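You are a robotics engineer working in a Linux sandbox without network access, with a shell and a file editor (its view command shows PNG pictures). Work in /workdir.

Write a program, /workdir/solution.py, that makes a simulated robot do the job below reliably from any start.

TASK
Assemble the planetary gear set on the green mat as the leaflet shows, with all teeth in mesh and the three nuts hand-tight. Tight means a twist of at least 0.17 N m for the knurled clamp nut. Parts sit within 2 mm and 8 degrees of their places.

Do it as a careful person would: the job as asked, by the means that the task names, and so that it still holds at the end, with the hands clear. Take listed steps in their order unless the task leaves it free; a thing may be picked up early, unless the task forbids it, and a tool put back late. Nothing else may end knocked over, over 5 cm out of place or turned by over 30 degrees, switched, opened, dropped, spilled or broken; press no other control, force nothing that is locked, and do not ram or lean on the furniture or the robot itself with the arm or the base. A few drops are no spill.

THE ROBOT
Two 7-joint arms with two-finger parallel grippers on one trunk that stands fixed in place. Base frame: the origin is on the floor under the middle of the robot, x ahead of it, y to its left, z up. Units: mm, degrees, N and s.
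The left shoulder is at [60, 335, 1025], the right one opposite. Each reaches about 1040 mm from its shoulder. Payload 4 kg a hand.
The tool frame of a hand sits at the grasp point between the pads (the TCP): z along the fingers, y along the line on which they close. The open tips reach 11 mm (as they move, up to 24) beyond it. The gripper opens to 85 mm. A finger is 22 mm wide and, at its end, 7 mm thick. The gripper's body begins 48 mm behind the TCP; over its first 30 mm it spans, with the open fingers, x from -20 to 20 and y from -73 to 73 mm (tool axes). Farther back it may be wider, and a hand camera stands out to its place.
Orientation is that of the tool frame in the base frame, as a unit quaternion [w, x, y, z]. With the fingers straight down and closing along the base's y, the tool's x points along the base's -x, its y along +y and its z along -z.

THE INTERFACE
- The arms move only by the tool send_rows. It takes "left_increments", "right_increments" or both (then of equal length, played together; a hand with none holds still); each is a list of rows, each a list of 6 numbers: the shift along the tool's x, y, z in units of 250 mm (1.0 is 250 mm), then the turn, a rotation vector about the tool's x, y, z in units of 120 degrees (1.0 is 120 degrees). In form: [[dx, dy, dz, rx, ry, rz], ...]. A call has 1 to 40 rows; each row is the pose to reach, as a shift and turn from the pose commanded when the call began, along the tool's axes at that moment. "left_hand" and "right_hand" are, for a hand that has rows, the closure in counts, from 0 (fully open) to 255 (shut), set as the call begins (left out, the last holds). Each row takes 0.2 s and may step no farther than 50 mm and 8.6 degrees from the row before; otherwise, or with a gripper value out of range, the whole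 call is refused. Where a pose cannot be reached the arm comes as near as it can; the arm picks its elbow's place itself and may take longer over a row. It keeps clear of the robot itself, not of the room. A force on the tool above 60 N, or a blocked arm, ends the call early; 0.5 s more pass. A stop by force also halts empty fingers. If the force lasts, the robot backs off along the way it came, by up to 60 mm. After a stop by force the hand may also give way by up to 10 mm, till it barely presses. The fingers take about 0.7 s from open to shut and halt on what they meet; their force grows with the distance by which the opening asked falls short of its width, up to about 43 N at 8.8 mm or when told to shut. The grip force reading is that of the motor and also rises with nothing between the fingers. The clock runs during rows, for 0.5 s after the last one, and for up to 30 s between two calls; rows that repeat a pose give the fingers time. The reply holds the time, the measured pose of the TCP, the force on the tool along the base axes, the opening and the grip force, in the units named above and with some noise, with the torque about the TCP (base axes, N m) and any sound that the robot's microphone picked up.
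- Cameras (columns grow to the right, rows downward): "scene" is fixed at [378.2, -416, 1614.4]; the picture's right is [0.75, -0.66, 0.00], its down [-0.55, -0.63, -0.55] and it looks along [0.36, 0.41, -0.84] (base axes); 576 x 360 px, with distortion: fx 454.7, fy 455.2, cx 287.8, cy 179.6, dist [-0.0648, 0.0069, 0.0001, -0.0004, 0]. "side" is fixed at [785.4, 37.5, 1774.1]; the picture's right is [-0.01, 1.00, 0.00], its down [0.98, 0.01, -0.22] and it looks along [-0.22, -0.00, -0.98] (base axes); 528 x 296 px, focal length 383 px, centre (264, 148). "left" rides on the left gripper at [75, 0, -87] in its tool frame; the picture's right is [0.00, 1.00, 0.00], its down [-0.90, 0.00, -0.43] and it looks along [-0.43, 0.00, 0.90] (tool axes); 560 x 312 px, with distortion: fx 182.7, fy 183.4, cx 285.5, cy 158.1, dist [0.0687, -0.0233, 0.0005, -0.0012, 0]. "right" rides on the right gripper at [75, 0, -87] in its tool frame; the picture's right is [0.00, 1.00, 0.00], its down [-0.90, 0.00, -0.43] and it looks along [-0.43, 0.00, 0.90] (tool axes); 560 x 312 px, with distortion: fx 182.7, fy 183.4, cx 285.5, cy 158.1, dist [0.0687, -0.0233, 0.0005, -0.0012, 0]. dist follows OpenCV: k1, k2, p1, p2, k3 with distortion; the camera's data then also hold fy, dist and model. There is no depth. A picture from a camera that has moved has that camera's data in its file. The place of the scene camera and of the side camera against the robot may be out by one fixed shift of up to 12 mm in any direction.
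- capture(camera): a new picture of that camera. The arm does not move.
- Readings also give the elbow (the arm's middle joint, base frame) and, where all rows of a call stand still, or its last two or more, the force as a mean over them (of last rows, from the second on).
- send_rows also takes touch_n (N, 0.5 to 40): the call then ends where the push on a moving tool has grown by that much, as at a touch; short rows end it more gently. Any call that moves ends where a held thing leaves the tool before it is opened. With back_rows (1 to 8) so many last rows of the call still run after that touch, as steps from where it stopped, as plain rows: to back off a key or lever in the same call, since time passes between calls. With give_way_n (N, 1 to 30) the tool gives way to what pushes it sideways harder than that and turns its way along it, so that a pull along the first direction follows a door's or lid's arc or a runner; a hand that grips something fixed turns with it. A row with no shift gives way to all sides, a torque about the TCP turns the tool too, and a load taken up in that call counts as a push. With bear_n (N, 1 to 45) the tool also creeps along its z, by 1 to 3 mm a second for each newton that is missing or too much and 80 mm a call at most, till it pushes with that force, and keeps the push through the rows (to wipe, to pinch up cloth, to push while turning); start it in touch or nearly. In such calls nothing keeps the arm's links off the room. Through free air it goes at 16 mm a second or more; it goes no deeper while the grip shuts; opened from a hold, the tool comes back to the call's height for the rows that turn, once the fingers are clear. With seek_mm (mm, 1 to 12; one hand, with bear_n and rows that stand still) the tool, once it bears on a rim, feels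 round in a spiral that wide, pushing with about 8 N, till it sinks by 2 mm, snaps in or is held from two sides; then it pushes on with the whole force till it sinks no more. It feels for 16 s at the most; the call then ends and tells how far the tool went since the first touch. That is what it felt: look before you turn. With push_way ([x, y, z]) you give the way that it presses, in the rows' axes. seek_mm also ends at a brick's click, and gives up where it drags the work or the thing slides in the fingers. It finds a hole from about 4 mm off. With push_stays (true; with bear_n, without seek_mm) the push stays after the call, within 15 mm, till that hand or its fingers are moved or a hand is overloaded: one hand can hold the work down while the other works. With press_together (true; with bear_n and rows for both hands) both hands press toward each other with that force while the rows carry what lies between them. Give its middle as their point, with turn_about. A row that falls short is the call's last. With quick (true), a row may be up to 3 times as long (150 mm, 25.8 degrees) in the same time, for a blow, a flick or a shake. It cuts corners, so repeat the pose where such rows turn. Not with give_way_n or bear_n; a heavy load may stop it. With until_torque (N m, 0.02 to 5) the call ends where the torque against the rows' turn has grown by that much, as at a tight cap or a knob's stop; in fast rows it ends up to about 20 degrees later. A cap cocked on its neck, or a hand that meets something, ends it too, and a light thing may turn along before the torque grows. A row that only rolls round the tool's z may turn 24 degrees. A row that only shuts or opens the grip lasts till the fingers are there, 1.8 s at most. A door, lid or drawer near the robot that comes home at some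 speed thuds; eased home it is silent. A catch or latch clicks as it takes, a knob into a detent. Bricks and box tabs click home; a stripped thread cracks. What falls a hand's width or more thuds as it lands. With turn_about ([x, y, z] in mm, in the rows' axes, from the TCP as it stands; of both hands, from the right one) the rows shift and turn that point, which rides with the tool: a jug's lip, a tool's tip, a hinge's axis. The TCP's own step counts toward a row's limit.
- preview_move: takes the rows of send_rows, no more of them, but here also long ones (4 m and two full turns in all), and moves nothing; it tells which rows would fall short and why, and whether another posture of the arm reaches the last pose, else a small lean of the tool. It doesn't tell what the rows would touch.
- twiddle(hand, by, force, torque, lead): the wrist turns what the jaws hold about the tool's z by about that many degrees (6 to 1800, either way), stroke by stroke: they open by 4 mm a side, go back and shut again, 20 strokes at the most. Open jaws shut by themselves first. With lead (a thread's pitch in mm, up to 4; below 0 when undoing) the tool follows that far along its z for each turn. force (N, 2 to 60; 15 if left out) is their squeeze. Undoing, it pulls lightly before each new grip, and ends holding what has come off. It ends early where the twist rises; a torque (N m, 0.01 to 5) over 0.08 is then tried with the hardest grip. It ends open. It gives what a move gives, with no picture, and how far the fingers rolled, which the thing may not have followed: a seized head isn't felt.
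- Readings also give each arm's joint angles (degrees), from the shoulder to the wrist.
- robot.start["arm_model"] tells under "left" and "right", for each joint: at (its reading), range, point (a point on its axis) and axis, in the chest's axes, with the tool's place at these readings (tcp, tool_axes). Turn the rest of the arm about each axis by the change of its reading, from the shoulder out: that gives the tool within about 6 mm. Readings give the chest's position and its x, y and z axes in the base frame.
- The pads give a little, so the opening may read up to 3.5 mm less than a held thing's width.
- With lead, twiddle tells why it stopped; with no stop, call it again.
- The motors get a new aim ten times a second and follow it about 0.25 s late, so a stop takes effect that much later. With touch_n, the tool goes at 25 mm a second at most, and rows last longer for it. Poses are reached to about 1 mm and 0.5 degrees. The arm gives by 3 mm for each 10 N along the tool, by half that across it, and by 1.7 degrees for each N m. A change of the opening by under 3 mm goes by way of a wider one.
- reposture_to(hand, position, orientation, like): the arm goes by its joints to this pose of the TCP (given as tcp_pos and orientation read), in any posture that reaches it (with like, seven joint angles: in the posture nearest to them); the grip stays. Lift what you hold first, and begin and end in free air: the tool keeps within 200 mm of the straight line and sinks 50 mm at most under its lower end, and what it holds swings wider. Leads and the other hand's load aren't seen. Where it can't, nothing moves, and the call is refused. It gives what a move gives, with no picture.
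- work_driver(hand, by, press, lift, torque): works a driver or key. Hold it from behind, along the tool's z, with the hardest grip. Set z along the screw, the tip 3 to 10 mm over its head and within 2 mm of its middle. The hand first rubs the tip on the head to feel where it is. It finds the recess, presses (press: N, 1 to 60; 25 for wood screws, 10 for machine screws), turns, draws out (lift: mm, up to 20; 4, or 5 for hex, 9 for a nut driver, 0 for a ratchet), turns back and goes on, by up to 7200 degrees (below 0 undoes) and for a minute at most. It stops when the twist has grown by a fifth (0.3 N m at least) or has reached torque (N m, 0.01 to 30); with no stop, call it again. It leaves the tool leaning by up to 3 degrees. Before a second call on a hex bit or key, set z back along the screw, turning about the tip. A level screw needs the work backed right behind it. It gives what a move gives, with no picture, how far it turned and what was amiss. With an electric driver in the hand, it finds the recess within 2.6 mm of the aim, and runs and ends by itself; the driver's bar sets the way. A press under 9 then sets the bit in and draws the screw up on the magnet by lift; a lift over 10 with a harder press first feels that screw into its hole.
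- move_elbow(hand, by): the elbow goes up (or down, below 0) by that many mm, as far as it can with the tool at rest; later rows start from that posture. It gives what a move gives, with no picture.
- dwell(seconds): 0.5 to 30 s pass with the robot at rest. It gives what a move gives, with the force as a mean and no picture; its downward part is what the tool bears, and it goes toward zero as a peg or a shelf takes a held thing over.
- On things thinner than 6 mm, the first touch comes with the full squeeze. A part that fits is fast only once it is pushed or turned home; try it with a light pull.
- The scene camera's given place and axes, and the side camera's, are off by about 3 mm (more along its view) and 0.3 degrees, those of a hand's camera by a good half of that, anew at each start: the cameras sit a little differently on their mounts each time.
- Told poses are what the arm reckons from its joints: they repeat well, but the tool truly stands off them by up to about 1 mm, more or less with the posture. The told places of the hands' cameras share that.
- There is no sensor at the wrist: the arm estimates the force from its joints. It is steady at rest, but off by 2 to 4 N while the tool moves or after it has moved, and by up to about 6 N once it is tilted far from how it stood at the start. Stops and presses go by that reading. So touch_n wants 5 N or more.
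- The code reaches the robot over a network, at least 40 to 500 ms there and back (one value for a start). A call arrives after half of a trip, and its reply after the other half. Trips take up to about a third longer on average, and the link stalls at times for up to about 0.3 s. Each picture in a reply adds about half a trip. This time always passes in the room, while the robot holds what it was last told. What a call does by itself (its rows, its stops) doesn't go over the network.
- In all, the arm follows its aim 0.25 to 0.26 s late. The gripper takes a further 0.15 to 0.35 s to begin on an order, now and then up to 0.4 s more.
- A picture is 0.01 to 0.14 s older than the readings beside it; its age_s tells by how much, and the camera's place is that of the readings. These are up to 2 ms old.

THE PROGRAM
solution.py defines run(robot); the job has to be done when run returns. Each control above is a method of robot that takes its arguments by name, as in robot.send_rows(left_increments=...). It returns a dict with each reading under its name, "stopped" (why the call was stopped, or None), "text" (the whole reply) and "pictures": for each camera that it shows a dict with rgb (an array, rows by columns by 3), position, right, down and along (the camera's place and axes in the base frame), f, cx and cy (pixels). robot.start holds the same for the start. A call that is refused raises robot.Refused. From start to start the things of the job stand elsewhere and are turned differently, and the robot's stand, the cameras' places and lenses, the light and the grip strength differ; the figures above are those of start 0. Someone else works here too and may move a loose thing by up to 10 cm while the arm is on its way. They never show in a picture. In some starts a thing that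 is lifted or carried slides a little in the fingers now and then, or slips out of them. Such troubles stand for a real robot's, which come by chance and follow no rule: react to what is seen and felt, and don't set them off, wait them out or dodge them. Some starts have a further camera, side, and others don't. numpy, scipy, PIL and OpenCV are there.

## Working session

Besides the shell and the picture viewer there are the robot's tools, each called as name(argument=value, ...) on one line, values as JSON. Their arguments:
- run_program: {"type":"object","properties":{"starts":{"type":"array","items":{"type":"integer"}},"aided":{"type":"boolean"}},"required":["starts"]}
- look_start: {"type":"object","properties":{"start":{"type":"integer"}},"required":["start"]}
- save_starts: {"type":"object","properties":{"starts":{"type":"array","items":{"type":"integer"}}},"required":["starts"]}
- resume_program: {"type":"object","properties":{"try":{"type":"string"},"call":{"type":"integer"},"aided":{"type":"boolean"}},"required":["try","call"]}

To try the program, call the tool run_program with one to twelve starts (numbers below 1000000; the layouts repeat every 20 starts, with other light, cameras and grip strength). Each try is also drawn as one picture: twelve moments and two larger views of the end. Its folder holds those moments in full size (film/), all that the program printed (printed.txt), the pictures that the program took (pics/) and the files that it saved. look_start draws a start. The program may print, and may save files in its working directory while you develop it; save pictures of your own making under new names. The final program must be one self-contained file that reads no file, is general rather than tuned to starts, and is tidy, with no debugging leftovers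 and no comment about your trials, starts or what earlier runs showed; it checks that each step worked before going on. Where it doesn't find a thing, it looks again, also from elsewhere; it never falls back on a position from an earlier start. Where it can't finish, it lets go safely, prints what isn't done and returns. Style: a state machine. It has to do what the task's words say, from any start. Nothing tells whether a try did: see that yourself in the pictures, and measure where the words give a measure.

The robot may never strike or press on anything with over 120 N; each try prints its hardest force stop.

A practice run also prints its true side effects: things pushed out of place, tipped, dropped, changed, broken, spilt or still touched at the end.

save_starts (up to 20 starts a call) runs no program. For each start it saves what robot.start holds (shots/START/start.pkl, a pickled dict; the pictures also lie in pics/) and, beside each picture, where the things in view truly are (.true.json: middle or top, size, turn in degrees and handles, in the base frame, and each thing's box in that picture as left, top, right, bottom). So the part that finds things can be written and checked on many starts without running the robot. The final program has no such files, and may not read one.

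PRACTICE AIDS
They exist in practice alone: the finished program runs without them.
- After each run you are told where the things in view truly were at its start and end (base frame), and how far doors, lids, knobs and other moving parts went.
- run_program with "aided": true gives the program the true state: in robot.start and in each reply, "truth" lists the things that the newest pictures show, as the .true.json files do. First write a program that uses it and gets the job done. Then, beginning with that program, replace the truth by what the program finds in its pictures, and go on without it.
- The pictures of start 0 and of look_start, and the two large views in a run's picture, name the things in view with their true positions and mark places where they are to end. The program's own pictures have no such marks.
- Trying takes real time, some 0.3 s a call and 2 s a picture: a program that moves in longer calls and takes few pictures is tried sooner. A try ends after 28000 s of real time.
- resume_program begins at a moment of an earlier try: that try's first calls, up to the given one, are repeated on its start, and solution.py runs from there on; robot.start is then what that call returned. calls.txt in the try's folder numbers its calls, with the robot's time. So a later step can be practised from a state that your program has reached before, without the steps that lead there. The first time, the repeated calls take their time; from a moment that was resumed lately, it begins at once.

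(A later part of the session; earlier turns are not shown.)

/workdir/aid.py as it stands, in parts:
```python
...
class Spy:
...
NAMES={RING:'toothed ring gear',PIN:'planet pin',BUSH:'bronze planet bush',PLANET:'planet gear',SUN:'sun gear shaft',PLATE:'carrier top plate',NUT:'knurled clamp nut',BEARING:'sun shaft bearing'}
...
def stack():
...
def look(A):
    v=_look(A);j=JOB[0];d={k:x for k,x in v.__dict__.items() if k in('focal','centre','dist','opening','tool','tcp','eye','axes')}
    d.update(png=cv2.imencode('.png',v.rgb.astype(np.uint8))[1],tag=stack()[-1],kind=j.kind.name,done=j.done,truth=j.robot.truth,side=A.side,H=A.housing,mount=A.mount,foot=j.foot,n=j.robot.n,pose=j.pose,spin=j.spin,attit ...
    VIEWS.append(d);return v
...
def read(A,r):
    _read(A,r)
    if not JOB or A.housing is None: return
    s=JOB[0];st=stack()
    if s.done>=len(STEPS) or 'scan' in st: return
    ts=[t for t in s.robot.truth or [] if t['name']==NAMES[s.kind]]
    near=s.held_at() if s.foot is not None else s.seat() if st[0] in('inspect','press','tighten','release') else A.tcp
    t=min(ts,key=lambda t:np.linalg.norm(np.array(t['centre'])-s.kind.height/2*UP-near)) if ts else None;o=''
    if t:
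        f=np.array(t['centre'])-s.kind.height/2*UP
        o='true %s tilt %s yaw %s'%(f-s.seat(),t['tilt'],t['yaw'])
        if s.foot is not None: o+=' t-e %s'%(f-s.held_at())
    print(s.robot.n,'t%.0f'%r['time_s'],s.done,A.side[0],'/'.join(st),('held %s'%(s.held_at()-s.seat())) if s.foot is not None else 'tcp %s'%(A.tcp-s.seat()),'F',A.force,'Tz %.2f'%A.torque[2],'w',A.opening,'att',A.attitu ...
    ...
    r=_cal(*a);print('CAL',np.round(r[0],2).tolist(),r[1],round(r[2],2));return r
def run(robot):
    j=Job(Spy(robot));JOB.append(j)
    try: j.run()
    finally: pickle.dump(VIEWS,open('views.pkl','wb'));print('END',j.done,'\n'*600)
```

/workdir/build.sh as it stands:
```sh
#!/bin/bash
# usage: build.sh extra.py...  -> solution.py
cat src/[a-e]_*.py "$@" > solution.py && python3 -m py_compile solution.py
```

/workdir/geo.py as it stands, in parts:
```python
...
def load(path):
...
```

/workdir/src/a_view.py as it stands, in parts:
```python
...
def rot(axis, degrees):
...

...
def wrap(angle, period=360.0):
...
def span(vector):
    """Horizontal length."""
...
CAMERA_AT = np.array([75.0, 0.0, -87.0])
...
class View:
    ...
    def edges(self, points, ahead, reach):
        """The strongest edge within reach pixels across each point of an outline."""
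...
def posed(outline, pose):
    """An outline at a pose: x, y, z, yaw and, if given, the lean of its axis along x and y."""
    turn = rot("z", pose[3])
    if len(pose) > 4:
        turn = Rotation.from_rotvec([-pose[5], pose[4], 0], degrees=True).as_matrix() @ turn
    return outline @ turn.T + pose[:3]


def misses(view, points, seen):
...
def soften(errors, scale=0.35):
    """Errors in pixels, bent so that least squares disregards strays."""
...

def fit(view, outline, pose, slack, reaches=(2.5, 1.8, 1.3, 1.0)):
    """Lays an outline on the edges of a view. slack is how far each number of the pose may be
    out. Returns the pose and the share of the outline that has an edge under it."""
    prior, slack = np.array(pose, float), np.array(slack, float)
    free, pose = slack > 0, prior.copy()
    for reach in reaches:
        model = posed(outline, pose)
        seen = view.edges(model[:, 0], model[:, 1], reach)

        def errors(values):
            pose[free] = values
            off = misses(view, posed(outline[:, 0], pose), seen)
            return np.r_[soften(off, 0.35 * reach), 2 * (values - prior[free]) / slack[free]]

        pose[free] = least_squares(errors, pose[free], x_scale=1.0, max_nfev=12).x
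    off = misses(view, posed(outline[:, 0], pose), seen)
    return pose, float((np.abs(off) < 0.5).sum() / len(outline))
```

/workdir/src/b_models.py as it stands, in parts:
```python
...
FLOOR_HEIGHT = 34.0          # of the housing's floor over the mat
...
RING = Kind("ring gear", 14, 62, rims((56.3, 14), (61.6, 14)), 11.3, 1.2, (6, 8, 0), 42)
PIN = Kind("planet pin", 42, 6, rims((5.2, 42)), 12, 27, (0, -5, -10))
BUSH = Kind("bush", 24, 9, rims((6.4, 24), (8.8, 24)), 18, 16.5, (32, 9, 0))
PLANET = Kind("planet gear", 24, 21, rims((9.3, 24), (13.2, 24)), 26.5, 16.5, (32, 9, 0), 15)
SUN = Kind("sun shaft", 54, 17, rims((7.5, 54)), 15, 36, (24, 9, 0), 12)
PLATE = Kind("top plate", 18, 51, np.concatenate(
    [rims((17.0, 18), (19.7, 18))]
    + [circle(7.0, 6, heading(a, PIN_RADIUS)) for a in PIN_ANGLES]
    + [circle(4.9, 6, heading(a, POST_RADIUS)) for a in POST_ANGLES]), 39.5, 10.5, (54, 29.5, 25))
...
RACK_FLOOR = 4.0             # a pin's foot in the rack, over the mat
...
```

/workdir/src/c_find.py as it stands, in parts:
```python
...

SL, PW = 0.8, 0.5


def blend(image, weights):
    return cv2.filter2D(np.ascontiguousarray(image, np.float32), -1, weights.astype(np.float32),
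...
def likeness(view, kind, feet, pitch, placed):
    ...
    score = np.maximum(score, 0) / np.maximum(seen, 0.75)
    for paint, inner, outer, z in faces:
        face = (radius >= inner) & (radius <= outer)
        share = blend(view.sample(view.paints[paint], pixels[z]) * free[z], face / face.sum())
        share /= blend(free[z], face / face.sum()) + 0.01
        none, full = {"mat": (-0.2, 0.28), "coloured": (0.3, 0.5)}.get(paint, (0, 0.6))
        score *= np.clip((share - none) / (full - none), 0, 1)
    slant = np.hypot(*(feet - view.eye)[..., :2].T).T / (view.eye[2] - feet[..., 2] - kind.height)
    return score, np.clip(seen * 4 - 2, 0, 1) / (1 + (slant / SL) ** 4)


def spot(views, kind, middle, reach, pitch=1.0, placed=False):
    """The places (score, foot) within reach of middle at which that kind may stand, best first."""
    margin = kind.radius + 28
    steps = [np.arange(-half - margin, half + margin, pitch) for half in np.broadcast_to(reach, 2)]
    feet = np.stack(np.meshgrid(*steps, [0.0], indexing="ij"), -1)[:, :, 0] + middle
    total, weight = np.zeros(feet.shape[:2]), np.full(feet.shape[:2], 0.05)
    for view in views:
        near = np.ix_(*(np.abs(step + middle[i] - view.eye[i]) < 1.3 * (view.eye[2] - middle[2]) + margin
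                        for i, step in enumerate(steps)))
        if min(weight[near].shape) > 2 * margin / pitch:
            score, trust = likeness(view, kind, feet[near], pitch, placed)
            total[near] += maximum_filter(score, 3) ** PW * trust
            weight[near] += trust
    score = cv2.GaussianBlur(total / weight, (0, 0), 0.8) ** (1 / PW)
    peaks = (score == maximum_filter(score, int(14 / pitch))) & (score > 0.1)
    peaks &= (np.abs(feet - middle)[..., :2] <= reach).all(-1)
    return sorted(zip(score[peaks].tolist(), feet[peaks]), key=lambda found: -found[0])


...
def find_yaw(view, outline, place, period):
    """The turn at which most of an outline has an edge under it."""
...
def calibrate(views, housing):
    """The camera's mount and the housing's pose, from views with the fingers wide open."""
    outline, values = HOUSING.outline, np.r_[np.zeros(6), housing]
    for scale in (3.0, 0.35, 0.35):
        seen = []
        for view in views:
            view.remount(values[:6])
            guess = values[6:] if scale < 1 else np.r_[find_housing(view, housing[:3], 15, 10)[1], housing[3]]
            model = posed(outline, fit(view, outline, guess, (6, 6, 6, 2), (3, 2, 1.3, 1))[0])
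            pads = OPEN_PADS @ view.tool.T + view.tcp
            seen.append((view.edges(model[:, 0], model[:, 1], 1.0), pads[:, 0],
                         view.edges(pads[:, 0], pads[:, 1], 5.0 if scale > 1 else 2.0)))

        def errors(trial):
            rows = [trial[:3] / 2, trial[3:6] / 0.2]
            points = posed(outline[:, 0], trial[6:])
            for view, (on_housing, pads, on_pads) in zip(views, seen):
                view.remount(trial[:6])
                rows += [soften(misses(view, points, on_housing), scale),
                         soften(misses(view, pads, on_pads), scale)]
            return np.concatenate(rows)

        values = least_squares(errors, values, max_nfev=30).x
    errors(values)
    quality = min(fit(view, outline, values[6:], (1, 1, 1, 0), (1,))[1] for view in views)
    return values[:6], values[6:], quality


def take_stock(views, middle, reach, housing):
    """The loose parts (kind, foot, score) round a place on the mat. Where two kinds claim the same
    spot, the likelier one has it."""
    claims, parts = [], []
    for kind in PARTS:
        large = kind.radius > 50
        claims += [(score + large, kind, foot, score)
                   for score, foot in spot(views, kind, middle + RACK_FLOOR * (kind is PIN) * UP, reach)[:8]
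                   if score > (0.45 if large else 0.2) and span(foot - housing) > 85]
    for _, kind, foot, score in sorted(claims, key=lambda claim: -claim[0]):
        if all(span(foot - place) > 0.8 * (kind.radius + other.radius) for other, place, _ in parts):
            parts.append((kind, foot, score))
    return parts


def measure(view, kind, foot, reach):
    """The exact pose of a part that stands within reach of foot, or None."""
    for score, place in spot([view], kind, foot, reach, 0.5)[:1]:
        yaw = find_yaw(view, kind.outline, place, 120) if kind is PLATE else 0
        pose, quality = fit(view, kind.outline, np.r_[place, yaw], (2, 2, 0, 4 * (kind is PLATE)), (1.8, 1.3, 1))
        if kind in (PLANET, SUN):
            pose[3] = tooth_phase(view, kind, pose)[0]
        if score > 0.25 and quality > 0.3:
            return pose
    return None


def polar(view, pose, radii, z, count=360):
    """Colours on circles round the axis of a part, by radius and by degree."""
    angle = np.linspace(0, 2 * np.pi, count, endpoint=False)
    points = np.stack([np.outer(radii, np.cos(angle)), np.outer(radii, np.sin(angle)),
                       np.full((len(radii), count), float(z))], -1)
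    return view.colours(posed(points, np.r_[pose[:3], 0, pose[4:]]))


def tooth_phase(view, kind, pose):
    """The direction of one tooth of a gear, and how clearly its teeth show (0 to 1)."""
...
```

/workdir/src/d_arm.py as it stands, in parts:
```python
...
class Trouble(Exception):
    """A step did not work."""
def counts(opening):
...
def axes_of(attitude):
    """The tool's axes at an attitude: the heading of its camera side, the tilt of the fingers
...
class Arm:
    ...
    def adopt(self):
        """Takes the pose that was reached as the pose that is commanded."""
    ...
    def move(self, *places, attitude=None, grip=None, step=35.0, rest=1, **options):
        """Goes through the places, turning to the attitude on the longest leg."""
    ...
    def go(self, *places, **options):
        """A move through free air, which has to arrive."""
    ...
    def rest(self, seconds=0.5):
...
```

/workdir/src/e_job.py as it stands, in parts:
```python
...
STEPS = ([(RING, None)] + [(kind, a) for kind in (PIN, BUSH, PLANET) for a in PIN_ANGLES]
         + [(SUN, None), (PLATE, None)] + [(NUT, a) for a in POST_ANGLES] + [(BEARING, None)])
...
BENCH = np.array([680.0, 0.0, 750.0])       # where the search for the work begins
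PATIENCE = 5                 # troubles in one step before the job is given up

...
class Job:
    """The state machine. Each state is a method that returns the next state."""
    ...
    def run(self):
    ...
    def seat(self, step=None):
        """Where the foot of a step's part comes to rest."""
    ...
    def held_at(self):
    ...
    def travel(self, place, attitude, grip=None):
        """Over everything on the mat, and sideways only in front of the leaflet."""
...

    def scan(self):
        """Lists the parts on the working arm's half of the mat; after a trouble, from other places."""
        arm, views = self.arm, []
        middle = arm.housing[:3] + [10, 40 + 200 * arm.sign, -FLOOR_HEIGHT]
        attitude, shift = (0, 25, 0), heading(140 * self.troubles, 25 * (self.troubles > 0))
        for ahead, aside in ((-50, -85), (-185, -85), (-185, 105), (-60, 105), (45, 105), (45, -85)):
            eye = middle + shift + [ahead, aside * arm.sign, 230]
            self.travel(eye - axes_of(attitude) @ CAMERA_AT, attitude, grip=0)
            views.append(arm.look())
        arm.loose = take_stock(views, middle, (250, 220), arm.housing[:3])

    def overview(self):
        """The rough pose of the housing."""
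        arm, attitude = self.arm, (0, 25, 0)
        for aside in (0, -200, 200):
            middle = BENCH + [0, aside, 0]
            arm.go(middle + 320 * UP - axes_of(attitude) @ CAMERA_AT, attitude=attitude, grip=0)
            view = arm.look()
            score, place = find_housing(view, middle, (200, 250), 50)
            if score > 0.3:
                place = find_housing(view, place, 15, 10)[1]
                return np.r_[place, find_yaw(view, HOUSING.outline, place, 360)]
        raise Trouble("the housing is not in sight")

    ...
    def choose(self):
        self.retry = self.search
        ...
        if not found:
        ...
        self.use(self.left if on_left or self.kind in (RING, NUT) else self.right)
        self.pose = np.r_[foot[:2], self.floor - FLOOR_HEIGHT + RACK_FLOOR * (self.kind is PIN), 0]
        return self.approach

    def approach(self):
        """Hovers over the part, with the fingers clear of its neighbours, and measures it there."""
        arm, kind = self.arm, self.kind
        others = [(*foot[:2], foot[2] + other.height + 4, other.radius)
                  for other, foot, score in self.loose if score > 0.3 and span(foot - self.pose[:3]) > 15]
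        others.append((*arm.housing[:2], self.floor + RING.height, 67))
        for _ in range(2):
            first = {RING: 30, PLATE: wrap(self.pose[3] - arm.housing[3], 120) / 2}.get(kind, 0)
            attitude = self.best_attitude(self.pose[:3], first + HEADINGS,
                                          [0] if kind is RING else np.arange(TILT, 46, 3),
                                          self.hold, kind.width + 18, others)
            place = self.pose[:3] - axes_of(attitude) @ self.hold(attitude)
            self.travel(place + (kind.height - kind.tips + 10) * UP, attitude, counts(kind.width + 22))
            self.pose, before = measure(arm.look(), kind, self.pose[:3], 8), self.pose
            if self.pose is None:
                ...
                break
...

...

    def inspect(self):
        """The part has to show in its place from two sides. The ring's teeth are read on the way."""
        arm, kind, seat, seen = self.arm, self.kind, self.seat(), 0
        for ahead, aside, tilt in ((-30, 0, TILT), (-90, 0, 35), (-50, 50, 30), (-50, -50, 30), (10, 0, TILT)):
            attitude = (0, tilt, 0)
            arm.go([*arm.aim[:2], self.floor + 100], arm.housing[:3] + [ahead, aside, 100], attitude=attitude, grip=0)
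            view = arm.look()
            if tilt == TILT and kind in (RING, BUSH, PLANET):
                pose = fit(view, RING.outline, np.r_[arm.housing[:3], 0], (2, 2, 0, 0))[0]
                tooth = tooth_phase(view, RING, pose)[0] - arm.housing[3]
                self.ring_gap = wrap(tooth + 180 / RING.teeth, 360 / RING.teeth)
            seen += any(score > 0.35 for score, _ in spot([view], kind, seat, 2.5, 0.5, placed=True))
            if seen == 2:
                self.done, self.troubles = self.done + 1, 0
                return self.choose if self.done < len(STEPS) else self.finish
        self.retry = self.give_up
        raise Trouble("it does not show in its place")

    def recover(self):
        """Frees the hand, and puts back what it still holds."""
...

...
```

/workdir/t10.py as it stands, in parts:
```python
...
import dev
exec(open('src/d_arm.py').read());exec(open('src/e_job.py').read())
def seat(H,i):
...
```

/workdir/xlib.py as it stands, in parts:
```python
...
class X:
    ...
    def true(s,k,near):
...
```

```bash
cd /workdir && python3 - <<'E'
import json,glob
for s in range(20):
    T=json.load(open(f'shots/{s}/pics/000_scene.true.json'))
    T=T if isinstance(T,list) else T.get('things',T)
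    if s==0: print([ (t['name'],t.get('centre'),t.get('size')) for t in T])
    print(s,[(t['name'].split()[-1][:4],int(t['centre'][0]),int(t['centre'][1])) for t in T if 'pin' not in t['name'] and 'centre' in t])
E
```

```text
[('toothed ring gear', [620.0, 225.0, 737.0], [123.0, 124.0, 14.0]), ('planet pin', [645.0, -95.0, 755.0], [12.0, 12.0, 42.0]), ('bronze planet bush', [581.0, -43.0, 742.0], [18.0, 18.0, 24.0]), ('planet gear', [676.0, -188.0, 742.0], [41.0, 41.0, 24.0]), ('planet pin', [695.0, -95.0, 755.0], [12.0, 12.0, 42.0]), ('bronze planet bush', [693.0, -313.0, 742.0], [18.0, 18.0, 24.0]), ('planet gear', [670.0, -257.0, 742.0], [41.0, 41.0, 24.0]), ('planet pin', [745.0, -95.0, 755.0], [12.0, 12.0, 42.0]), ('bronze planet bush', [543.0, 36.0, 742.0], [18.0, 18.0, 24.0]), ('planet gear', [757.0, -185.0, 742.0], [41.0, 41.0, 24.0]), ('sun gear shaft', [680.0, 401.0, 757.0], [34.0, 34.0, 54.0]), ('carrier top plate', [766.0, 208.0, 739.0], [94.0, 99.0, 18.0]), ('sun shaft bearing', [785.0, -248.0, 736.0], [32.0, 32.0, 13.0]), ('knurled clamp nut', [614.0, 355.0, 743.0], [25.0, 25.0, 26.0]), ('knurled clamp nut', [851.0, 331.0, 743.0], [25.0, 25.0, 26.0]), ('knurled clamp nut', [777.0, 379.0, 743.0], [25.0, 25.0, 26.0])]
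0 [('gear', 620, 225), ('bush', 581, -43), ('gear', 676, -188), ('bush', 693, -313), ('gear', 670, -257), ('bush', 543, 36), ('gear', 757, -185), ('shaf', 680, 401), ('plat', 766, 208), ('bear', 785, -248), ('nut', 614, 355), ('nut', 851, 331), ('nut', 777, 379)]
1 [('gear', 620, 225), ('bush', 606, -184), ('gear', 662, -198), ('bush', 544, -199), ('gear', 720, -277), ('bush', 563, -12), ('gear', 801, -134), ('shaf', 568, 386), ('plat', 764, 232), ('bear', 781, -217), ('nut', 713, 397), ('nut', 652, 359), ('nut', 742, 347)]
2 [('gear', 620, 225), ('bush', 568, -163), ('gear', 663, -185), ('bush', 586, -247), ('gear', 665, -270), ('bush', 535, 42), ('gear', 747, -176), ('shaf', 640, 401), ('plat', 770, 211), ('bear', 789, -278), ('nut', 597, 346), ('nut', 704, 345), ('nut', 904, 341)]
3 [('gear', 620, 225), ('bush', 584, -123), ('gear', 659, -172), ('bush', 686, -229), ('gear', 686, -306), ('bush', 576, -27), ('gear', 762, -166), ('shaf', 564, 341), ('plat', 771, 197), ('bear', 735, -230), ('nut', 620, 386), ('nut', 785, 298), ('nut', 827, 358)]
4 [('gear', 620, 225), ('bush', 599, -39), ('gear', 669, -173), ('bush', 588, -172), ('gear', 648, -305), ('bush', 541, 3), ('gear', 806, -183), ('shaf', 585, 354), ('plat', 766, 208), ('bear', 775, -257), ('nut', 759, 391), ('nut', 664, 347), ('nut', 712, 352)]
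5 [('gear', 620, 225), ('bush', 594, -159), ('gear', 695, -191), ('bush', 589, -202), ('gear', 627, -276), ('bush', 590, -62), ('gear', 760, -191), ('shaf', 543, 352), ('plat', 764, 221), ('bear', 781, -277), ('nut', 702, 391), ('nut', 651, 361), ('nut', 791, 314)]
6 [('gear', 620, 225), ('bush', 560, -152), ('gear', 683, -187), ('bush', 617, -172), ('gear', 722, -283), ('bush', 541, -103), ('gear', 774, -189), ('shaf', 554, 343), ('plat', 766, 218), ('bear', 831, -274), ('nut', 668, 367), ('nut', 724, 342), ('nut', 756, 390)]
7 [('gear', 620, 225), ('bush', 540, -148), ('gear', 687, -193), ('bush', 539, -250), ('gear', 663, -288), ('bush', 551, -7), ('gear', 792, -188), ('shaf', 572, 386), ('plat', 766, 208), ('bear', 754, -293), ('nut', 683, 380), ('nut', 629, 353), ('nut', 773, 380)]
8 [('gear', 620, 225), ('bush', 590, -205), ('gear', 656, -170), ('bush', 568, -154), ('gear', 638, -293), ('bush', 596, -11), ('gear', 792, -152), ('shaf', 545, 351), ('plat', 766, 208), ('bear', 725, -294), ('nut', 723, 381), ('nut', 633, 357), ('nut', 790, 327)]
9 [('gear', 620, 225), ('bush', 579, -206), ('gear', 683, -182), ('bush', 531, -221), ('gear', 689, -305), ('bush', 596, -70), ('gear', 768, -188), ('shaf', 650, 409), ('plat', 766, 208), ('bear', 776, -302), ('nut', 653, 347), ('nut', 714, 357), ('nut', 830, 362)]
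10 [('gear', 620, 225), ('bush', 593, -211), ('gear', 673, -154), ('bush', 677, -323), ('gear', 692, -242), ('bush', 583, -119), ('gear', 779, -154), ('shaf', 641, 393), ('plat', 766, 208), ('bear', 757, -233), ('nut', 571, 340), ('nut', 718, 359), ('nut', 747, 303)]
11 [('gear', 620, 225), ('bush', 586, -182), ('gear', 669, -175), ('bush', 555, -246), ('gear', 712, -268), ('bush', 571, -67), ('gear', 755, -155), ('shaf', 577, 383), ('plat', 759, 202), ('bear', 844, -285), ('nut', 698, 366), ('nut', 727, 320), ('nut', 776, 383)]
12 [('gear', 620, 225), ('bush', 548, -126), ('gear', 666, -172), ('bush', 588, -276), ('gear', 642, -248), ('bush', 595, -9), ('gear', 748, -168), ('shaf', 601, 338), ('plat', 766, 208), ('bear', 742, -243), ('nut', 686, 385), ('nut', 741, 368), ('nut', 788, 312)]
13 [('gear', 611, 225), ('bush', 548, -193), ('gear', 631, -172), ('bush', 626, -308), ('gear', 712, -297), ('bush', 537, 21), ('gear', 698, -185), ('shaf', 596, 352), ('plat', 766, 208), ('bear', 921, -231), ('nut', 543, 354), ('nut', 715, 360), ('nut', 662, 362)]
14 [('gear', 620, 225), ('bush', 579, -150), ('gear', 666, -172), ('bush', 577, -219), ('gear', 658, -264), ('bush', 584, -64), ('gear', 746, -200), ('shaf', 560, 364), ('plat', 765, 198), ('bear', 779, -282), ('nut', 732, 386), ('nut', 843, 314), ('nut', 739, 330)]
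15 [('gear', 620, 225), ('bush', 597, -209), ('gear', 668, -168), ('bush', 653, -226), ('gear', 670, -296), ('bush', 535, 25), ('gear', 746, -184), ('shaf', 587, 350), ('plat', 763, 228), ('bear', 841, -228), ('nut', 674, 376), ('nut', 740, 341), ('nut', 746, 390)]
16 [('gear', 620, 225), ('bush', 577, -186), ('gear', 650, -160), ('bush', 684, -311), ('gear', 626, -268), ('bush', 563, -144), ('gear', 787, -178), ('shaf', 587, 370), ('plat', 765, 214), ('bear', 745, -250), ('nut', 646, 360), ('nut', 740, 308), ('nut', 780, 389)]
17 [('gear', 604, 224), ('bush', 555, -132), ('gear', 653, -167), ('bush', 666, -304), ('gear', 726, -276), ('bush', 543, -24), ('gear', 760, -198), ('shaf', 569, 345), ('plat', 766, 208), ('bear', 799, -274), ('nut', 673, 385), ('nut', 731, 318), ('nut', 786, 316)]
18 [('gear', 611, 225), ('bush', 538, -129), ('gear', 684, -184), ('bush', 532, -274), ('gear', 629, -260), ('bush', 582, 41), ('gear', 753, -177), ('shaf', 559, 385), ('plat', 774, 237), ('bear', 827, -302), ('nut', 645, 340), ('nut', 732, 355), ('nut', 781, 341)]
19 [('gear', 620, 225), ('bush', 562, -127), ('gear', 676, -183), ('bush', 599, -212), ('gear', 703, -262), ('bush', 546, 14), ('gear', 759, -175), ('shaf', 549, 375), ('plat', 768, 213), ('bear', 775, -269), ('nut', 722, 393), ('nut', 730, 346), ('nut', 828, 310)]
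```

```bash
cd /workdir && for r in 019_start5 019_start6 020_start5; do echo == $r; grep -v '^\s*$' runs/$r/printed.txt | grep -B2 -A3 "slip\|no longer\|left the" | cut -c1-230 | head -24; done; sed -n 420,440p runs/021_start4/calls.txt | cut -c1-200
```

```text
== 019_start5
3 [11.1, 28.2, (1, (-1.0), 11.1), (1, (-1.3), 11.1), (1, (-0.6), 11.1), (1, (-1.0), 11.1)]
5 [11.1, 27.7, (10, (-10.6), 11.8), (25, (-25.5), 11.8), (25, (-25.6), 11.8), (24, (-25.4), 11.8)]
62    >> stopped in row 1 (left hand): the held thing left the tool; the commanded pose is now the measured one
Traceback (most recent call last):
--
  File "solution.py", line 367, in go
    raise Trouble(f"the {self.side} hand did not get to its place ({self.stopped or 'out of reach'})")
<run_path>.Trouble: the left hand did not get to its place (stopped in row 1 (left hand): the held thing left the tool; the commanded pose is now the measured one)
== 019_start6
3 [11.2, 27.9, (1, (-0.6), 11.2), (1, (-0.9), 11.2), (1, (-0.7), 11.2), (1, (-0.5), 11.2)]
5 [11.2, 28.0, (10, (-10.8), 11.6), (25, (-26.1), 12.0), (24, (-25.8), 11.6), (24, (-26.1), 11.6)]
61    >> stopped in row 4 (left hand): the held thing left the tool; the commanded pose is now the measured one
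Traceback (most recent call last):
--
  File "solution.py", line 367, in go
    raise Trouble(f"the {self.side} hand did not get to its place ({self.stopped or 'out of reach'})")
<run_path>.Trouble: the left hand did not get to its place (stopped in row 4 (left hand): the held thing left the tool; the commanded pose is now the measured one)
== 020_start5
226 planet gear grip [ -44.7 -231.1  -34. ] F [ 0.8 -0.2  1.3] w 26.3 h 0 true-seat [ -44.5 -231.5  -34.1] tilt 0 yaw 72.0 true-est [ 0.2 -0.4 -0.1] 
227 planet gear lift [ -45.1 -231.4   -9.1] F [ 1.  -0.3 -1.6] w 26.3 h 0 true-seat [ -44.5 -231.5   -9.1] tilt 0 yaw 73.0 true-est [ 0.6 -0.1  0. ] 
228    >> stopped in row 10 (right hand): the held thing left the tool; the commanded pose is now the measured one
planet gear: the right hand did not get to its place (stopped in row 10 (right hand): the held thing left the tool; the commanded pose is now the measured one)
228 planet gear recover [ -9.4 -35.2  60.8] F [0.8 0.8 0.4] w 0.0 h 28 true-seat [ -36.5 -176.5  -34.1] tilt 0 yaw 85.0 true-est [ -27.1 -141.3  -94.8] STOP
Not done: planet gear, planet gear, planet gear, sun shaft, top plate, clamp nut, clamp nut, clamp nut, bearing
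END 7 
420 1088.2 s send_rows
421 1089.3 s send_rows
422 1091.0 s send_rows
423 1093.0 s send_rows
424 1094.7 s send_rows
425 1097.2 s send_rows
426 1098.3 s dwell
427 1100.6 s send_rows
428 1102.3 s send_rows
429 1103.9 s send_rows
430 1104.1 s capture
431 1106.2 s send_rows
432 1106.4 s capture
433 1109.0 s send_rows
434 1109.1 s capture
435 1111.3 s send_rows
436 1111.4 s capture
437 1113.4 s send_rows
438 1113.5 s capture
439 1116.1 s send_rows
440 1116.2 s capture
```

```bash
cd /workdir && cp -r src src_021 && python3 - <<'E'
import re
def sub(f,a,b,n=1):
    s=open(f).read(); assert s.count(a)>=1,(f,a); open(f,'w').write(s.replace(a,b) if n==0 else s.replace(a,b,n))
# multi-view fit
s=open('src/a_view.py').read()
i=s.index('def fit(view')
s=s[:i]+'''def fit(views, outline, pose, slack, reaches=(2.5, 1.8, 1.3, 1.0)):
    """Lays an outline on the edges in some views. slack is how far each number of the pose may be
    out. Returns the pose and, for each view, the share of the outline that has an edge under it."""
    prior, slack = np.array(pose, float), np.array(slack, float)
    free, pose = slack > 0, prior.copy()
    for reach in reaches:
        model = posed(outline, pose)
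        seen = [view.edges(model[:, 0], model[:, 1], reach) for view in views]

        def offsets(values):
            pose[free] = values
            return [misses(view, posed(outline[:, 0], pose), edges) for view, edges in zip(views, seen)]

        def errors(values):
            return np.r_[soften(np.concatenate(offsets(values)), 0.35 * reach),
                         2 * (values - prior[free]) / slack[free]]

        left = offsets(least_squares(errors, pose[free], x_scale=1.0, max_nfev=12).x)
    return pose, [float((np.abs(off) < 0.5).sum() / len(outline)) for off in left]
'''
s=s.replace('''    if len(pose) > 4:
        turn = Rotation.from_rotvec([-pose[5], pose[4], 0], degrees=True).as_matrix() @ turn
    return outline @ turn.T + pose[:3]''','''    return outline @ turn.T + pose[:3]''').replace('''"""An outline at a pose: x, y, z, yaw and, if given, the lean of its axis along x and y."""
    turn = rot("z", pose[3])
    return outline @ turn.T + pose[:3]''','''"""An outline at a pose: x, y, z and yaw."""
    return outline @ rot("z", pose[3]).T + pose[:3]''')
open('src/a_view.py','w').write(s)
f='src/c_find.py'
sub(f,'SL, PW = 0.8, 0.5\n\n\n','\n')
sub(f,'(slant / SL)','(slant / 0.7)')
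sub(f,'maximum_filter(score, 3) ** PW * trust','np.sqrt(maximum_filter(score, 3)) * trust')
sub(f,'** (1 / PW)','** 2')
sub(f,'fit(view, outline, guess,','fit([view], outline, guess,')
sub(f,'min(fit(view, outline, values[6:], (1, 1, 1, 0), (1,))[1] for view in views)','min(fit([view], outline, values[6:], (1, 1, 1, 0), (1,))[1][0] for view in views)')
sub(f,'np.r_[pose[:3], 0, pose[4:]]','np.r_[pose[:3], 0]')
sub(f,'span(foot - housing) > 85]','span(foot - housing) > (120 if kind is PIN else 85)]')
s=open(f).read();i=s.index('def measure');j=s.index('def polar')
s=s[:i]+'''def measure(views, kind, foot, reach):
    """The exact pose of a part that stands within reach of foot, or None. The last view has to be
    from straight above it."""
    for score, place in spot(views, kind, foot, reach, 0.5)[:1]:
        yaw = find_yaw(views[-1], kind.outline, place, 120) if kind is PLATE else 0
        pose, shares = fit(views if kind is PIN else views[-1:], kind.outline, np.r_[place, yaw],
                           (2, 2, 0, 4 * (kind is PLATE)), (1.8, 1.3, 1))
        if kind in (PLANET, SUN):
            pose[3] = tooth_phase(views[-1], kind, pose)[0]
        if score > 0.3 and np.mean(shares) > 0.3:
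            return pose
    return None


'''+s[j:]
open(f,'w').write(s)
f='src/e_job.py'
sub(f,'pose = fit(view, RING','pose = fit([view], RING')
sub(f,'''        self.pose = np.r_[foot[:2], self.floor - FLOOR_HEIGHT + RACK_FLOOR * (self.kind is PIN), 0]
        return self.approach
''','''        self.pose = np.r_[foot[:2], self.floor - FLOOR_HEIGHT + RACK_FLOOR * (self.kind is PIN), 0]
        return self.sight

    def sight(self):
        """Before the hand goes near, the part has to show from both sides."""
        arm, foot = self.arm, self.pose[:3]
        eyes = [np.clip(foot + [-15, aside, 0] - arm.housing[:3], (-220, -345, 185), (90, 365, 185))
                for aside in (110 * arm.sign, -110 * arm.sign)]
        self.sightings = self.views_from(eyes)
        found = spot(self.sightings, self.kind, foot, 10, 0.5)
        if not found or found[0][0] < 0.3:
            raise Trouble("it is not where it was seen")
        self.pose[:3] = found[0][1]
        return self.approach
''')
sub(f,'measure(arm.look(), kind, self.pose[:3], 8), self.pose','measure(self.sightings + [arm.look()], kind, self.pose[:3], 4), self.pose')
s=open(f).read();i=s.index('    def scan(self)');j=s.index('    def overview')
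s=s[:i]+'''    def views_from(self, eyes):
        """Views straight down, with the camera at these places from the housing."""
        views, attitude = [], (0, 25, 0)
        for eye in eyes:
            self.travel(self.arm.housing[:3] + eye - axes_of(attitude) @ CAMERA_AT, attitude, grip=0)
            views.append(self.arm.look())
        return views

    def scan(self):
        """Lists the parts on the working arm's half of the mat."""
        arm = self.arm
        middle = np.array([10, 25 + 195 * arm.sign, -FLOOR_HEIGHT])
        views = self.views_from([middle + [ahead, aside * arm.sign, 230] for ahead, aside in SCAN])
        arm.loose = take_stock(views, arm.housing[:3] + middle, (250, 220), arm.housing[:3])
        return views

'''+s[j:]
s=s.replace('''PATIENCE =''','''SCAN = ((-185, -130), (-185, 0), (-185, 130), (-70, 130), (-70, 0), (-70, -130), (45, -130), (45, 0), (45, 130))
ROUND = ((-70, -75, 200), (-70, 75, 200), (60, 0, 200), (0, 0, 200))    # the camera's places over the housing
PATIENCE =''')
i=s.index('    def inspect(self)');j=s.index('    def recover')
s=s[:i]+'''    def inspect(self):
        """The part has to show in its place from two sides. The ring's teeth are read on the way."""
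        arm, kind, views = self.arm, self.kind, self.views_from(ROUND)
        if kind in (RING, BUSH, PLANET):
            pose = fit(views[-1:], RING.outline, np.r_[arm.housing[:3], 0], (2, 2, 0, 0))[0]
            tooth = tooth_phase(views[-1], RING, pose)[0] - arm.housing[3]
            self.ring_gap = wrap(tooth + 180 / RING.teeth, 360 / RING.teeth)
        seen = [any(score > 0.35 for score, _ in spot([view], kind, self.seat(), 2.5, 0.5, placed=True))
                for view in views]
        if sum(seen) < 2:
            self.retry = self.give_up
            raise Trouble("it does not show in its place")
        self.done, self.troubles = self.done + 1, 0
        return self.choose if self.done < len(STEPS) else self.finish

'''+s[j:]
open(f,'w').write(s)
s=open('aid.py').read()
s=s.replace("tag=stack()[-1],","tag=[t for t in stack() if t!='views_from'][-1],")
s=s.replace("if s.done>=len(STEPS) or 'scan' in st: return","if s.done>=len(STEPS) or 'views_from' in st: return")
s=s.replace("def run(robot):\n    j=Job(Spy(robot))","JOBCLASS=[Job]\ndef run(robot):\n    j=JOBCLASS[-1](Spy(robot))")
open('aid.py','w').write(s)
E
cat > drop1.py <<'E'

class Dropper(Job):
    """data on dropped parts"""
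    def survey(s):
        r=Job.survey(s); s.rng=np.random.default_rng(int(s.robot.start['left_tcp_pos'][0]*10)); s.todo=[1,4,7,12,2,5,13,8,15,10,14,6,3]; s.views_from(ROUND); s.dropping=False; return r
    def built(s):
        d=s.done; s.done=min(d,1); r=Job.built(s); s.done=d; return r
    def inspect(s):
        Job.inspect(s); s.dropping=True; return s.next
    def next(s):
        if not s.todo: return None
        s.done=s.todo.pop(0); s.troubles=0; return s.choose
    def search(s): return s.next
    def carry(s):
        if not s.dropping: return Job.carry(s)
        A=s.arm; seat=s.seat(); low=s.rng.random()<.5; u=s.rng.uniform(.1,1.0)
        start=s.held_at(); goal=np.r_[seat[:2],0]; d=span(goal-start)
        def at(u):
            p=start+(goal-start)*u; far=span(p-A.housing[:3])
            p[2]=s.floor+(np.interp(far,[85+s.kind.radius,135+s.kind.radius],[60,25 if A.sign>0 or s.kind is not PIN else 28]) if low else 62); return p
        off=A.aim-start
        A.go(at(0)+off,*[at(t)+off for t in np.linspace(0,u,5)[1:]])
        print('DROP',s.kind.name,'low',low,'u %.2f'%u,'at',s.held_at())
        A.go(A.aim+(goal-start)*[1,1,0]/d*60+[0,0,20],grip=counts(s.kind.width+4),step=30) if 0 else A.move(A.aim+(goal-start)*[1,1,0]/d*50+[0,0,5],grip=counts(s.kind.width+6),step=25)
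        s.foot=None; A.rest(2); A.adopt()
        for a in (s.left,s.right): a.loose=[p for p in a.loose if span(p[1]-s.pose[:3])>15]
        keep=A.loose; s.after(); A.loose=keep
        print('LANDED',[(t['centre'],t['tilt'],t['yaw']) for t in s.robot.truth if t['name']==NAMES[s.kind]])
        return s.next
    def after(s):
        A=s.arm; middle=np.array([10,25+195*A.sign,-FLOOR_HEIGHT])
        s.views_from([middle+[a,b*A.sign,230] for a,b in SCAN]); s.views_from(ROUND)
JOBCLASS.append(Dropper)
E
./build.sh aid.py drop1.py
```

```text
(no output)
```

run_program(starts=[10,11], aided=true)

```text
start 10: the program ran to its end; ended at 813 s after 535 calls; force stops 0; side effects: none; picture: runs/022_start10/film.png
truly, at the start (base frame, mm): toothed ring gear middle [620.0, 225.0, 737.0], turned -128.0 degrees; planet pin middle [645.0, -95.0, 755.0], turned 137.0 degrees; bronze planet bush middle [593.0, -211.0, 742.0], turned -97.0 degrees; planet gear middle [673.0, -154.0, 742.0], turned 59.0 degrees; planet pin middle [695.0, -95.0, 755.0], turned -13.0 degrees; bronze planet bush middle [677.0, -323.0, 742.0], turned 105.0 degrees; planet gear middle [692.0, -242.0, 742.0], turned 36.0 degrees; planet pin middle [745.0, -95.0, 755.0], turned 85.0 degrees; bronze planet bush middle [583.0, -119.0, 742.0], turned -148.0 degrees; planet gear middle [779.0, -154.0, 742.0], turned 176.0 degrees; sun gear shaft middle [641.0, 393.0, 757.0], turned 79.0 degrees; carrier top plate middle [766.0, 208.0, 739.0], turned -164.0 degrees; sun shaft bearing middle [757.0, -233.0, 736.0], turned -160.0 degrees; knurled clamp nut middle [571.0, 340.0, 743.0], turned -4.0 degrees; knurled clamp nut middle [718.0, 359.0, 743.0], turned -19.0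 degrees; knurled clamp nut middle [747.0, 303.0, 743.0], turned 4.0 degrees
truly, at the end (base frame, mm): toothed ring gear middle [705.0, 39.0, 771.0], turned -129.0 degrees; planet pin middle [674.0, -68.0, 736.0], turned -107.0 degrees; bronze planet bush middle [583.0, 139.0, 739.0], turned -98.0 degrees; planet gear middle [672.0, -154.0, 742.0], turned 58.0 degrees; planet pin middle [695.0, -95.0, 755.0], turned -13.0 degrees; bronze planet bush middle [696.0, -129.0, 739.0], turned 128.0 degrees; planet gear middle [696.0, -62.0, 757.0], turned 38.0 degrees; planet pin middle [678.0, 57.0, 770.0], turned 13.0 degrees; bronze planet bush middle [688.0, -52.0, 739.0], turned -85.0 degrees; planet gear middle [744.0, 30.0, 786.0], turned 135.0 degrees; sun gear shaft middle [648.0, 399.0, 743.0], turned -43.0 degrees; carrier top plate middle [766.0, 208.0, 739.0], turned -164.0 degrees; sun shaft bearing middle [688.0, 36.0, 777.0], turned -116.0 degrees; knurled clamp nut middle [571.0, 340.0, 743.0], turned -4.0 degrees; knurled clamp nut middle [692.0, 265.0, 743.0], turned -16.0 degrees; knurled clamp nut middle [747.0, 303.0, 743.0], turned 4.0 degrees
  
495 t760 6 r grasp/settle tcp [ -13.6 -333.7    7.2] F [-2.6 -0.5  0.4] Tz 0.04 w 34.5 att [ 0. 22.] true [ -10.7 -334.4  -34.2] tilt 0 yaw 105.0  
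496 t761 6 r grasp/settle tcp [ -13.6 -334.     8.6] F [-2.3 -0.8  0.9] Tz 0.11 w 34.5 att [ 0. 22.] true [ -10.7 -334.4  -34.2] tilt 0 yaw 105.0  
497 t762 6 r grasp/settle tcp [ -14.4 -334.1    8.1] F [-1.8 -0.7  0.9] Tz 0.12 w 34.5 att [ 0. 22.] true [ -10.7 -334.4  -34.2] tilt 0 yaw 105.0  
498 t764 6 r grasp/set_fingers tcp [ -14.5 -334.3    7.1] F [-2.1 -0.4  0.7] Tz 0.07 w 17.2 att [ 0. 22.] true [ -10.7 -334.4  -34.2] tilt 0 yaw 105.0  
499 t766 6 r grasp held [ -11.2 -334.7   -8.2] F [-1.5  0.6  1.1] Tz 0.06 w 17.2 att [ 0. 22.] true [ -10.7 -335.4   -8.2] tilt 0 yaw 105.0 t-e [ 0.5 -0.7 -0. ]  
500 t768 6 r carry held [  -6.  -181.9   25.4] F [-1.4  0.3  0. ] Tz 0.00 w 17.2 att [ 0. 22.] true [  -5.7 -182.4   24.8] tilt 0 yaw 105.0 t-e [ 0.3 -0.5 -0.6]  
DROP bush low True u 0.46 at [ 681.7 -170.5  789.6]
501 t770 6 r carry held [  -4.4 -131.5   29.6] F [-1.5  0.8  0.8] Tz 0.07 w 24.8 att [ 0. 22.] true [   8.3 -140.4  -37.2] tilt 90 yaw 128.0 t-e [ 12.7  -8.9 -66.8]  
502 t772 6 r carry/rest tcp [  -7.3 -131.9   71.1] F [-1.5  0.8  1.1] Tz 0.07 w 24.8 att [ 0. 22.] true [   8.3 -140.4  -37.2] tilt 90 yaw 128.0  
LANDED [([583.0, 139.0, 739.0], 90, -98.0), ([696.0, -129.0, 739.0], 90, 128.0), ([688.0, -52.0, 739.0], 90, -85.0)]
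   spot planet pin {} []
planet pin: it is not where it was seen
533 t810 3 r recover/rest tcp [-39.7   4.1  84.5] F [-1.2  0.   1.2] Tz 0.02 w 85.1 att [ 0. 25.] true [-9.7 45.6 -5.2] tilt 90 yaw 13.0  
534 t811 3 r recover/set_fingers tcp [-39.7   4.1  84.4] F [-1.1  0.2  1.4] Tz 0.01 w 85.1 att [-0. 25.] true [-9.7 45.6 -5.2] tilt 90 yaw 13.0  
535 t813 3 r recover tcp [-39.5   4.2 114.3] F [-0.8 -0.3  0.4] Tz 0.03 w 85.1 att [-0. 25.] true [-9.7 45.6 -5.2] tilt 90 yaw 13.0  
END 3

start 11: the program ran to its end; ended at 1055 s after 630 calls; force stops 0; side effects: pg bush on the floor; picture: runs/022_start11/film.png
truly, at the start (base frame, mm): toothed ring gear middle [620.0, 225.0, 737.0], turned -128.0 degrees; planet pin middle [645.0, -95.0, 755.0], turned 137.0 degrees; bronze planet bush middle [586.0, -182.0, 742.0], turned -118.0 degrees; planet gear middle [669.0, -175.0, 742.0], turned 21.0 degrees; planet pin middle [695.0, -95.0, 755.0], turned -13.0 degrees; bronze planet bush middle [555.0, -246.0, 742.0], turned 114.0 degrees; planet gear middle [712.0, -268.0, 742.0], turned -38.0 degrees; planet pin middle [745.0, -95.0, 755.0], turned 85.0 degrees; bronze planet bush middle [571.0, -67.0, 742.0], turned -146.0 degrees; planet gear middle [755.0, -155.0, 742.0], turned 149.0 degrees; sun gear shaft middle [577.0, 383.0, 757.0], turned 31.0 degrees; carrier top plate middle [759.0, 202.0, 739.0], turned 179.0 degrees; sun shaft bearing middle [844.0, -285.0, 736.0], turned 162.0 degrees; knurled clamp nut middle [698.0, 366.0, 743.0], turned 16.0 degrees; knurled clamp nut middle [727.0, 320.0, 743.0], turned 5.0 degrees; knurled clamp nut middle [776.0, 383.0, 743.0], turned 22.0 degrees
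truly, at the end (base frame, mm): toothed ring gear middle [705.0, 40.0, 771.0], turned -129.0 degrees; planet pin middle [694.0, -59.0, 736.0], turned -136.0 degrees; bronze planet bush middle [567.0, -228.0, 739.0], turned -111.0 degrees; planet gear middle [727.0, 55.0, 784.0], turned -158.0 degrees; planet pin middle [695.0, -95.0, 755.0], turned -13.0 degrees; bronze planet bush middle [985.0, 375.0, 9.0], turned -51.0 degrees; planet gear middle [712.0, -268.0, 742.0], turned -38.0 degrees; planet pin middle [722.0, -61.0, 744.0], turned -64.0 degrees; bronze planet bush middle [639.0, -23.0, 752.0], turned -132.0 degrees; planet gear middle [807.0, -195.0, 742.0], turned 167.0 degrees; sun gear shaft middle [593.0, 208.0, 743.0], turned -65.0 degrees; carrier top plate middle [759.0, 202.0, 739.0], turned 179.0 degrees; sun shaft bearing middle [832.0, -285.0, 736.0], turned -155.0 degrees; knurled clamp nut middle [684.0, 231.0, 743.0], turned 10.0 degrees; knurled clamp nut middle [728.0, 261.0, 743.0], turned 17.0 degrees; knurled clamp nut middle [769.0, 285.0, 742.0], turned -29.0 degrees
rasp/settle tcp [-119.7  -77.6   19.4] F [-0.1 -2.2  0.4] Tz 0.34 w 40.0 att [ 0. 22.] true [-115.8  -77.8  -33. ] tilt 0 yaw -146.0  
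591 t997 6 r grasp/settle tcp [-119.7  -77.6   19.3] F [-0.3 -1.9  0.9] Tz 0.31 w 40.0 att [ 0. 22.] true [-115.8  -77.8  -33. ] tilt 0 yaw -146.0  
592 t998 6 r grasp tcp [-120.1  -77.1    7.5] F [-0.1 -2.6 -0.7] Tz 0.12 w 34.0 att [ 0. 22.] true [-115.8  -77.8  -33. ] tilt 0 yaw -146.0  
593 t1001 6 r grasp/set_fingers tcp [-120.   -77.1    7.7] F [ 0.1 -2.3 -0.9] Tz 0.03 w 17.9 att [ 0. 22.] true [-115.8  -76.8  -33. ] tilt 0 yaw -146.0  
594 t1003 6 r grasp held [-117.7  -77.4   -8.4] F [-0.2 -2.1 -0.9] Tz 0.27 w 17.9 att [ 0. 22.] true [-115.8  -76.8   -7. ] tilt 0 yaw -146.0 t-e [1.9 0.6 1.4]  
595 t1005 6 r carry held [-65.4 -43.2  61.4] F [-0.3 -0.8 -0.7] Tz 0.07 w 17.9 att [ 0. 22.] true [-63.8 -42.8  63. ] tilt 0 yaw -146.0 t-e [1.6 0.4 1.6]  
DROP bush low False u 0.44 at [621.4 -32.4 824.4]
596    >> heard: thud
596 t1007 6 r carry held [-24.8 -15.5  66.2] F [ 0.2 -2.8 -1.2] Tz 0.31 w 24.8 att [ 0. 22.] true [-47.8 -33.8 -23. ] tilt 0 yaw -132.0 t-e [-23.1 -18.3 -89.2]  
597 t1009 6 r carry/rest tcp [-27.1 -15.8 108.1] F [ 0.1 -2.9 -0.7] Tz 0.28 w 24.8 att [ 0. 22.] true [-47.8 -33.8 -23. ] tilt 0 yaw -132.0  
LANDED [([567.0, -228.0, 739.0], 90, -111.0), ([985.0, 375.0, 9.0], 90, -51.0), ([639.0, -23.0, 752.0], 0, -132.0)]
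   spot planet pin {} []
planet pin: it is not where it was seen
628 t1052 3 r recover/rest tcp [-39.    4.8  84.8] F [ 0.  -3.2 -0.8] Tz 0.23 w 85.1 att [ 0. 25.] true [  7.2 -69.8 -38. ] tilt 90 yaw -136.0  
629 t1054 3 r recover/set_fingers tcp [-39.    4.8  84.8] F [ 0.  -3.4 -0.8] Tz 0.25 w 85.1 att [-0. 25.] true [  7.2 -69.8 -38. ] tilt 90 yaw -136.0  
630 t1055 3 r recover tcp [-38.4   4.1 114.7] F [ 0.1 -3.1 -1.8] Tz 0.15 w 85.1 att [-0. 25.] true [  7.2 -69.8 -38. ] tilt 90 yaw -136.0  
END 3
```

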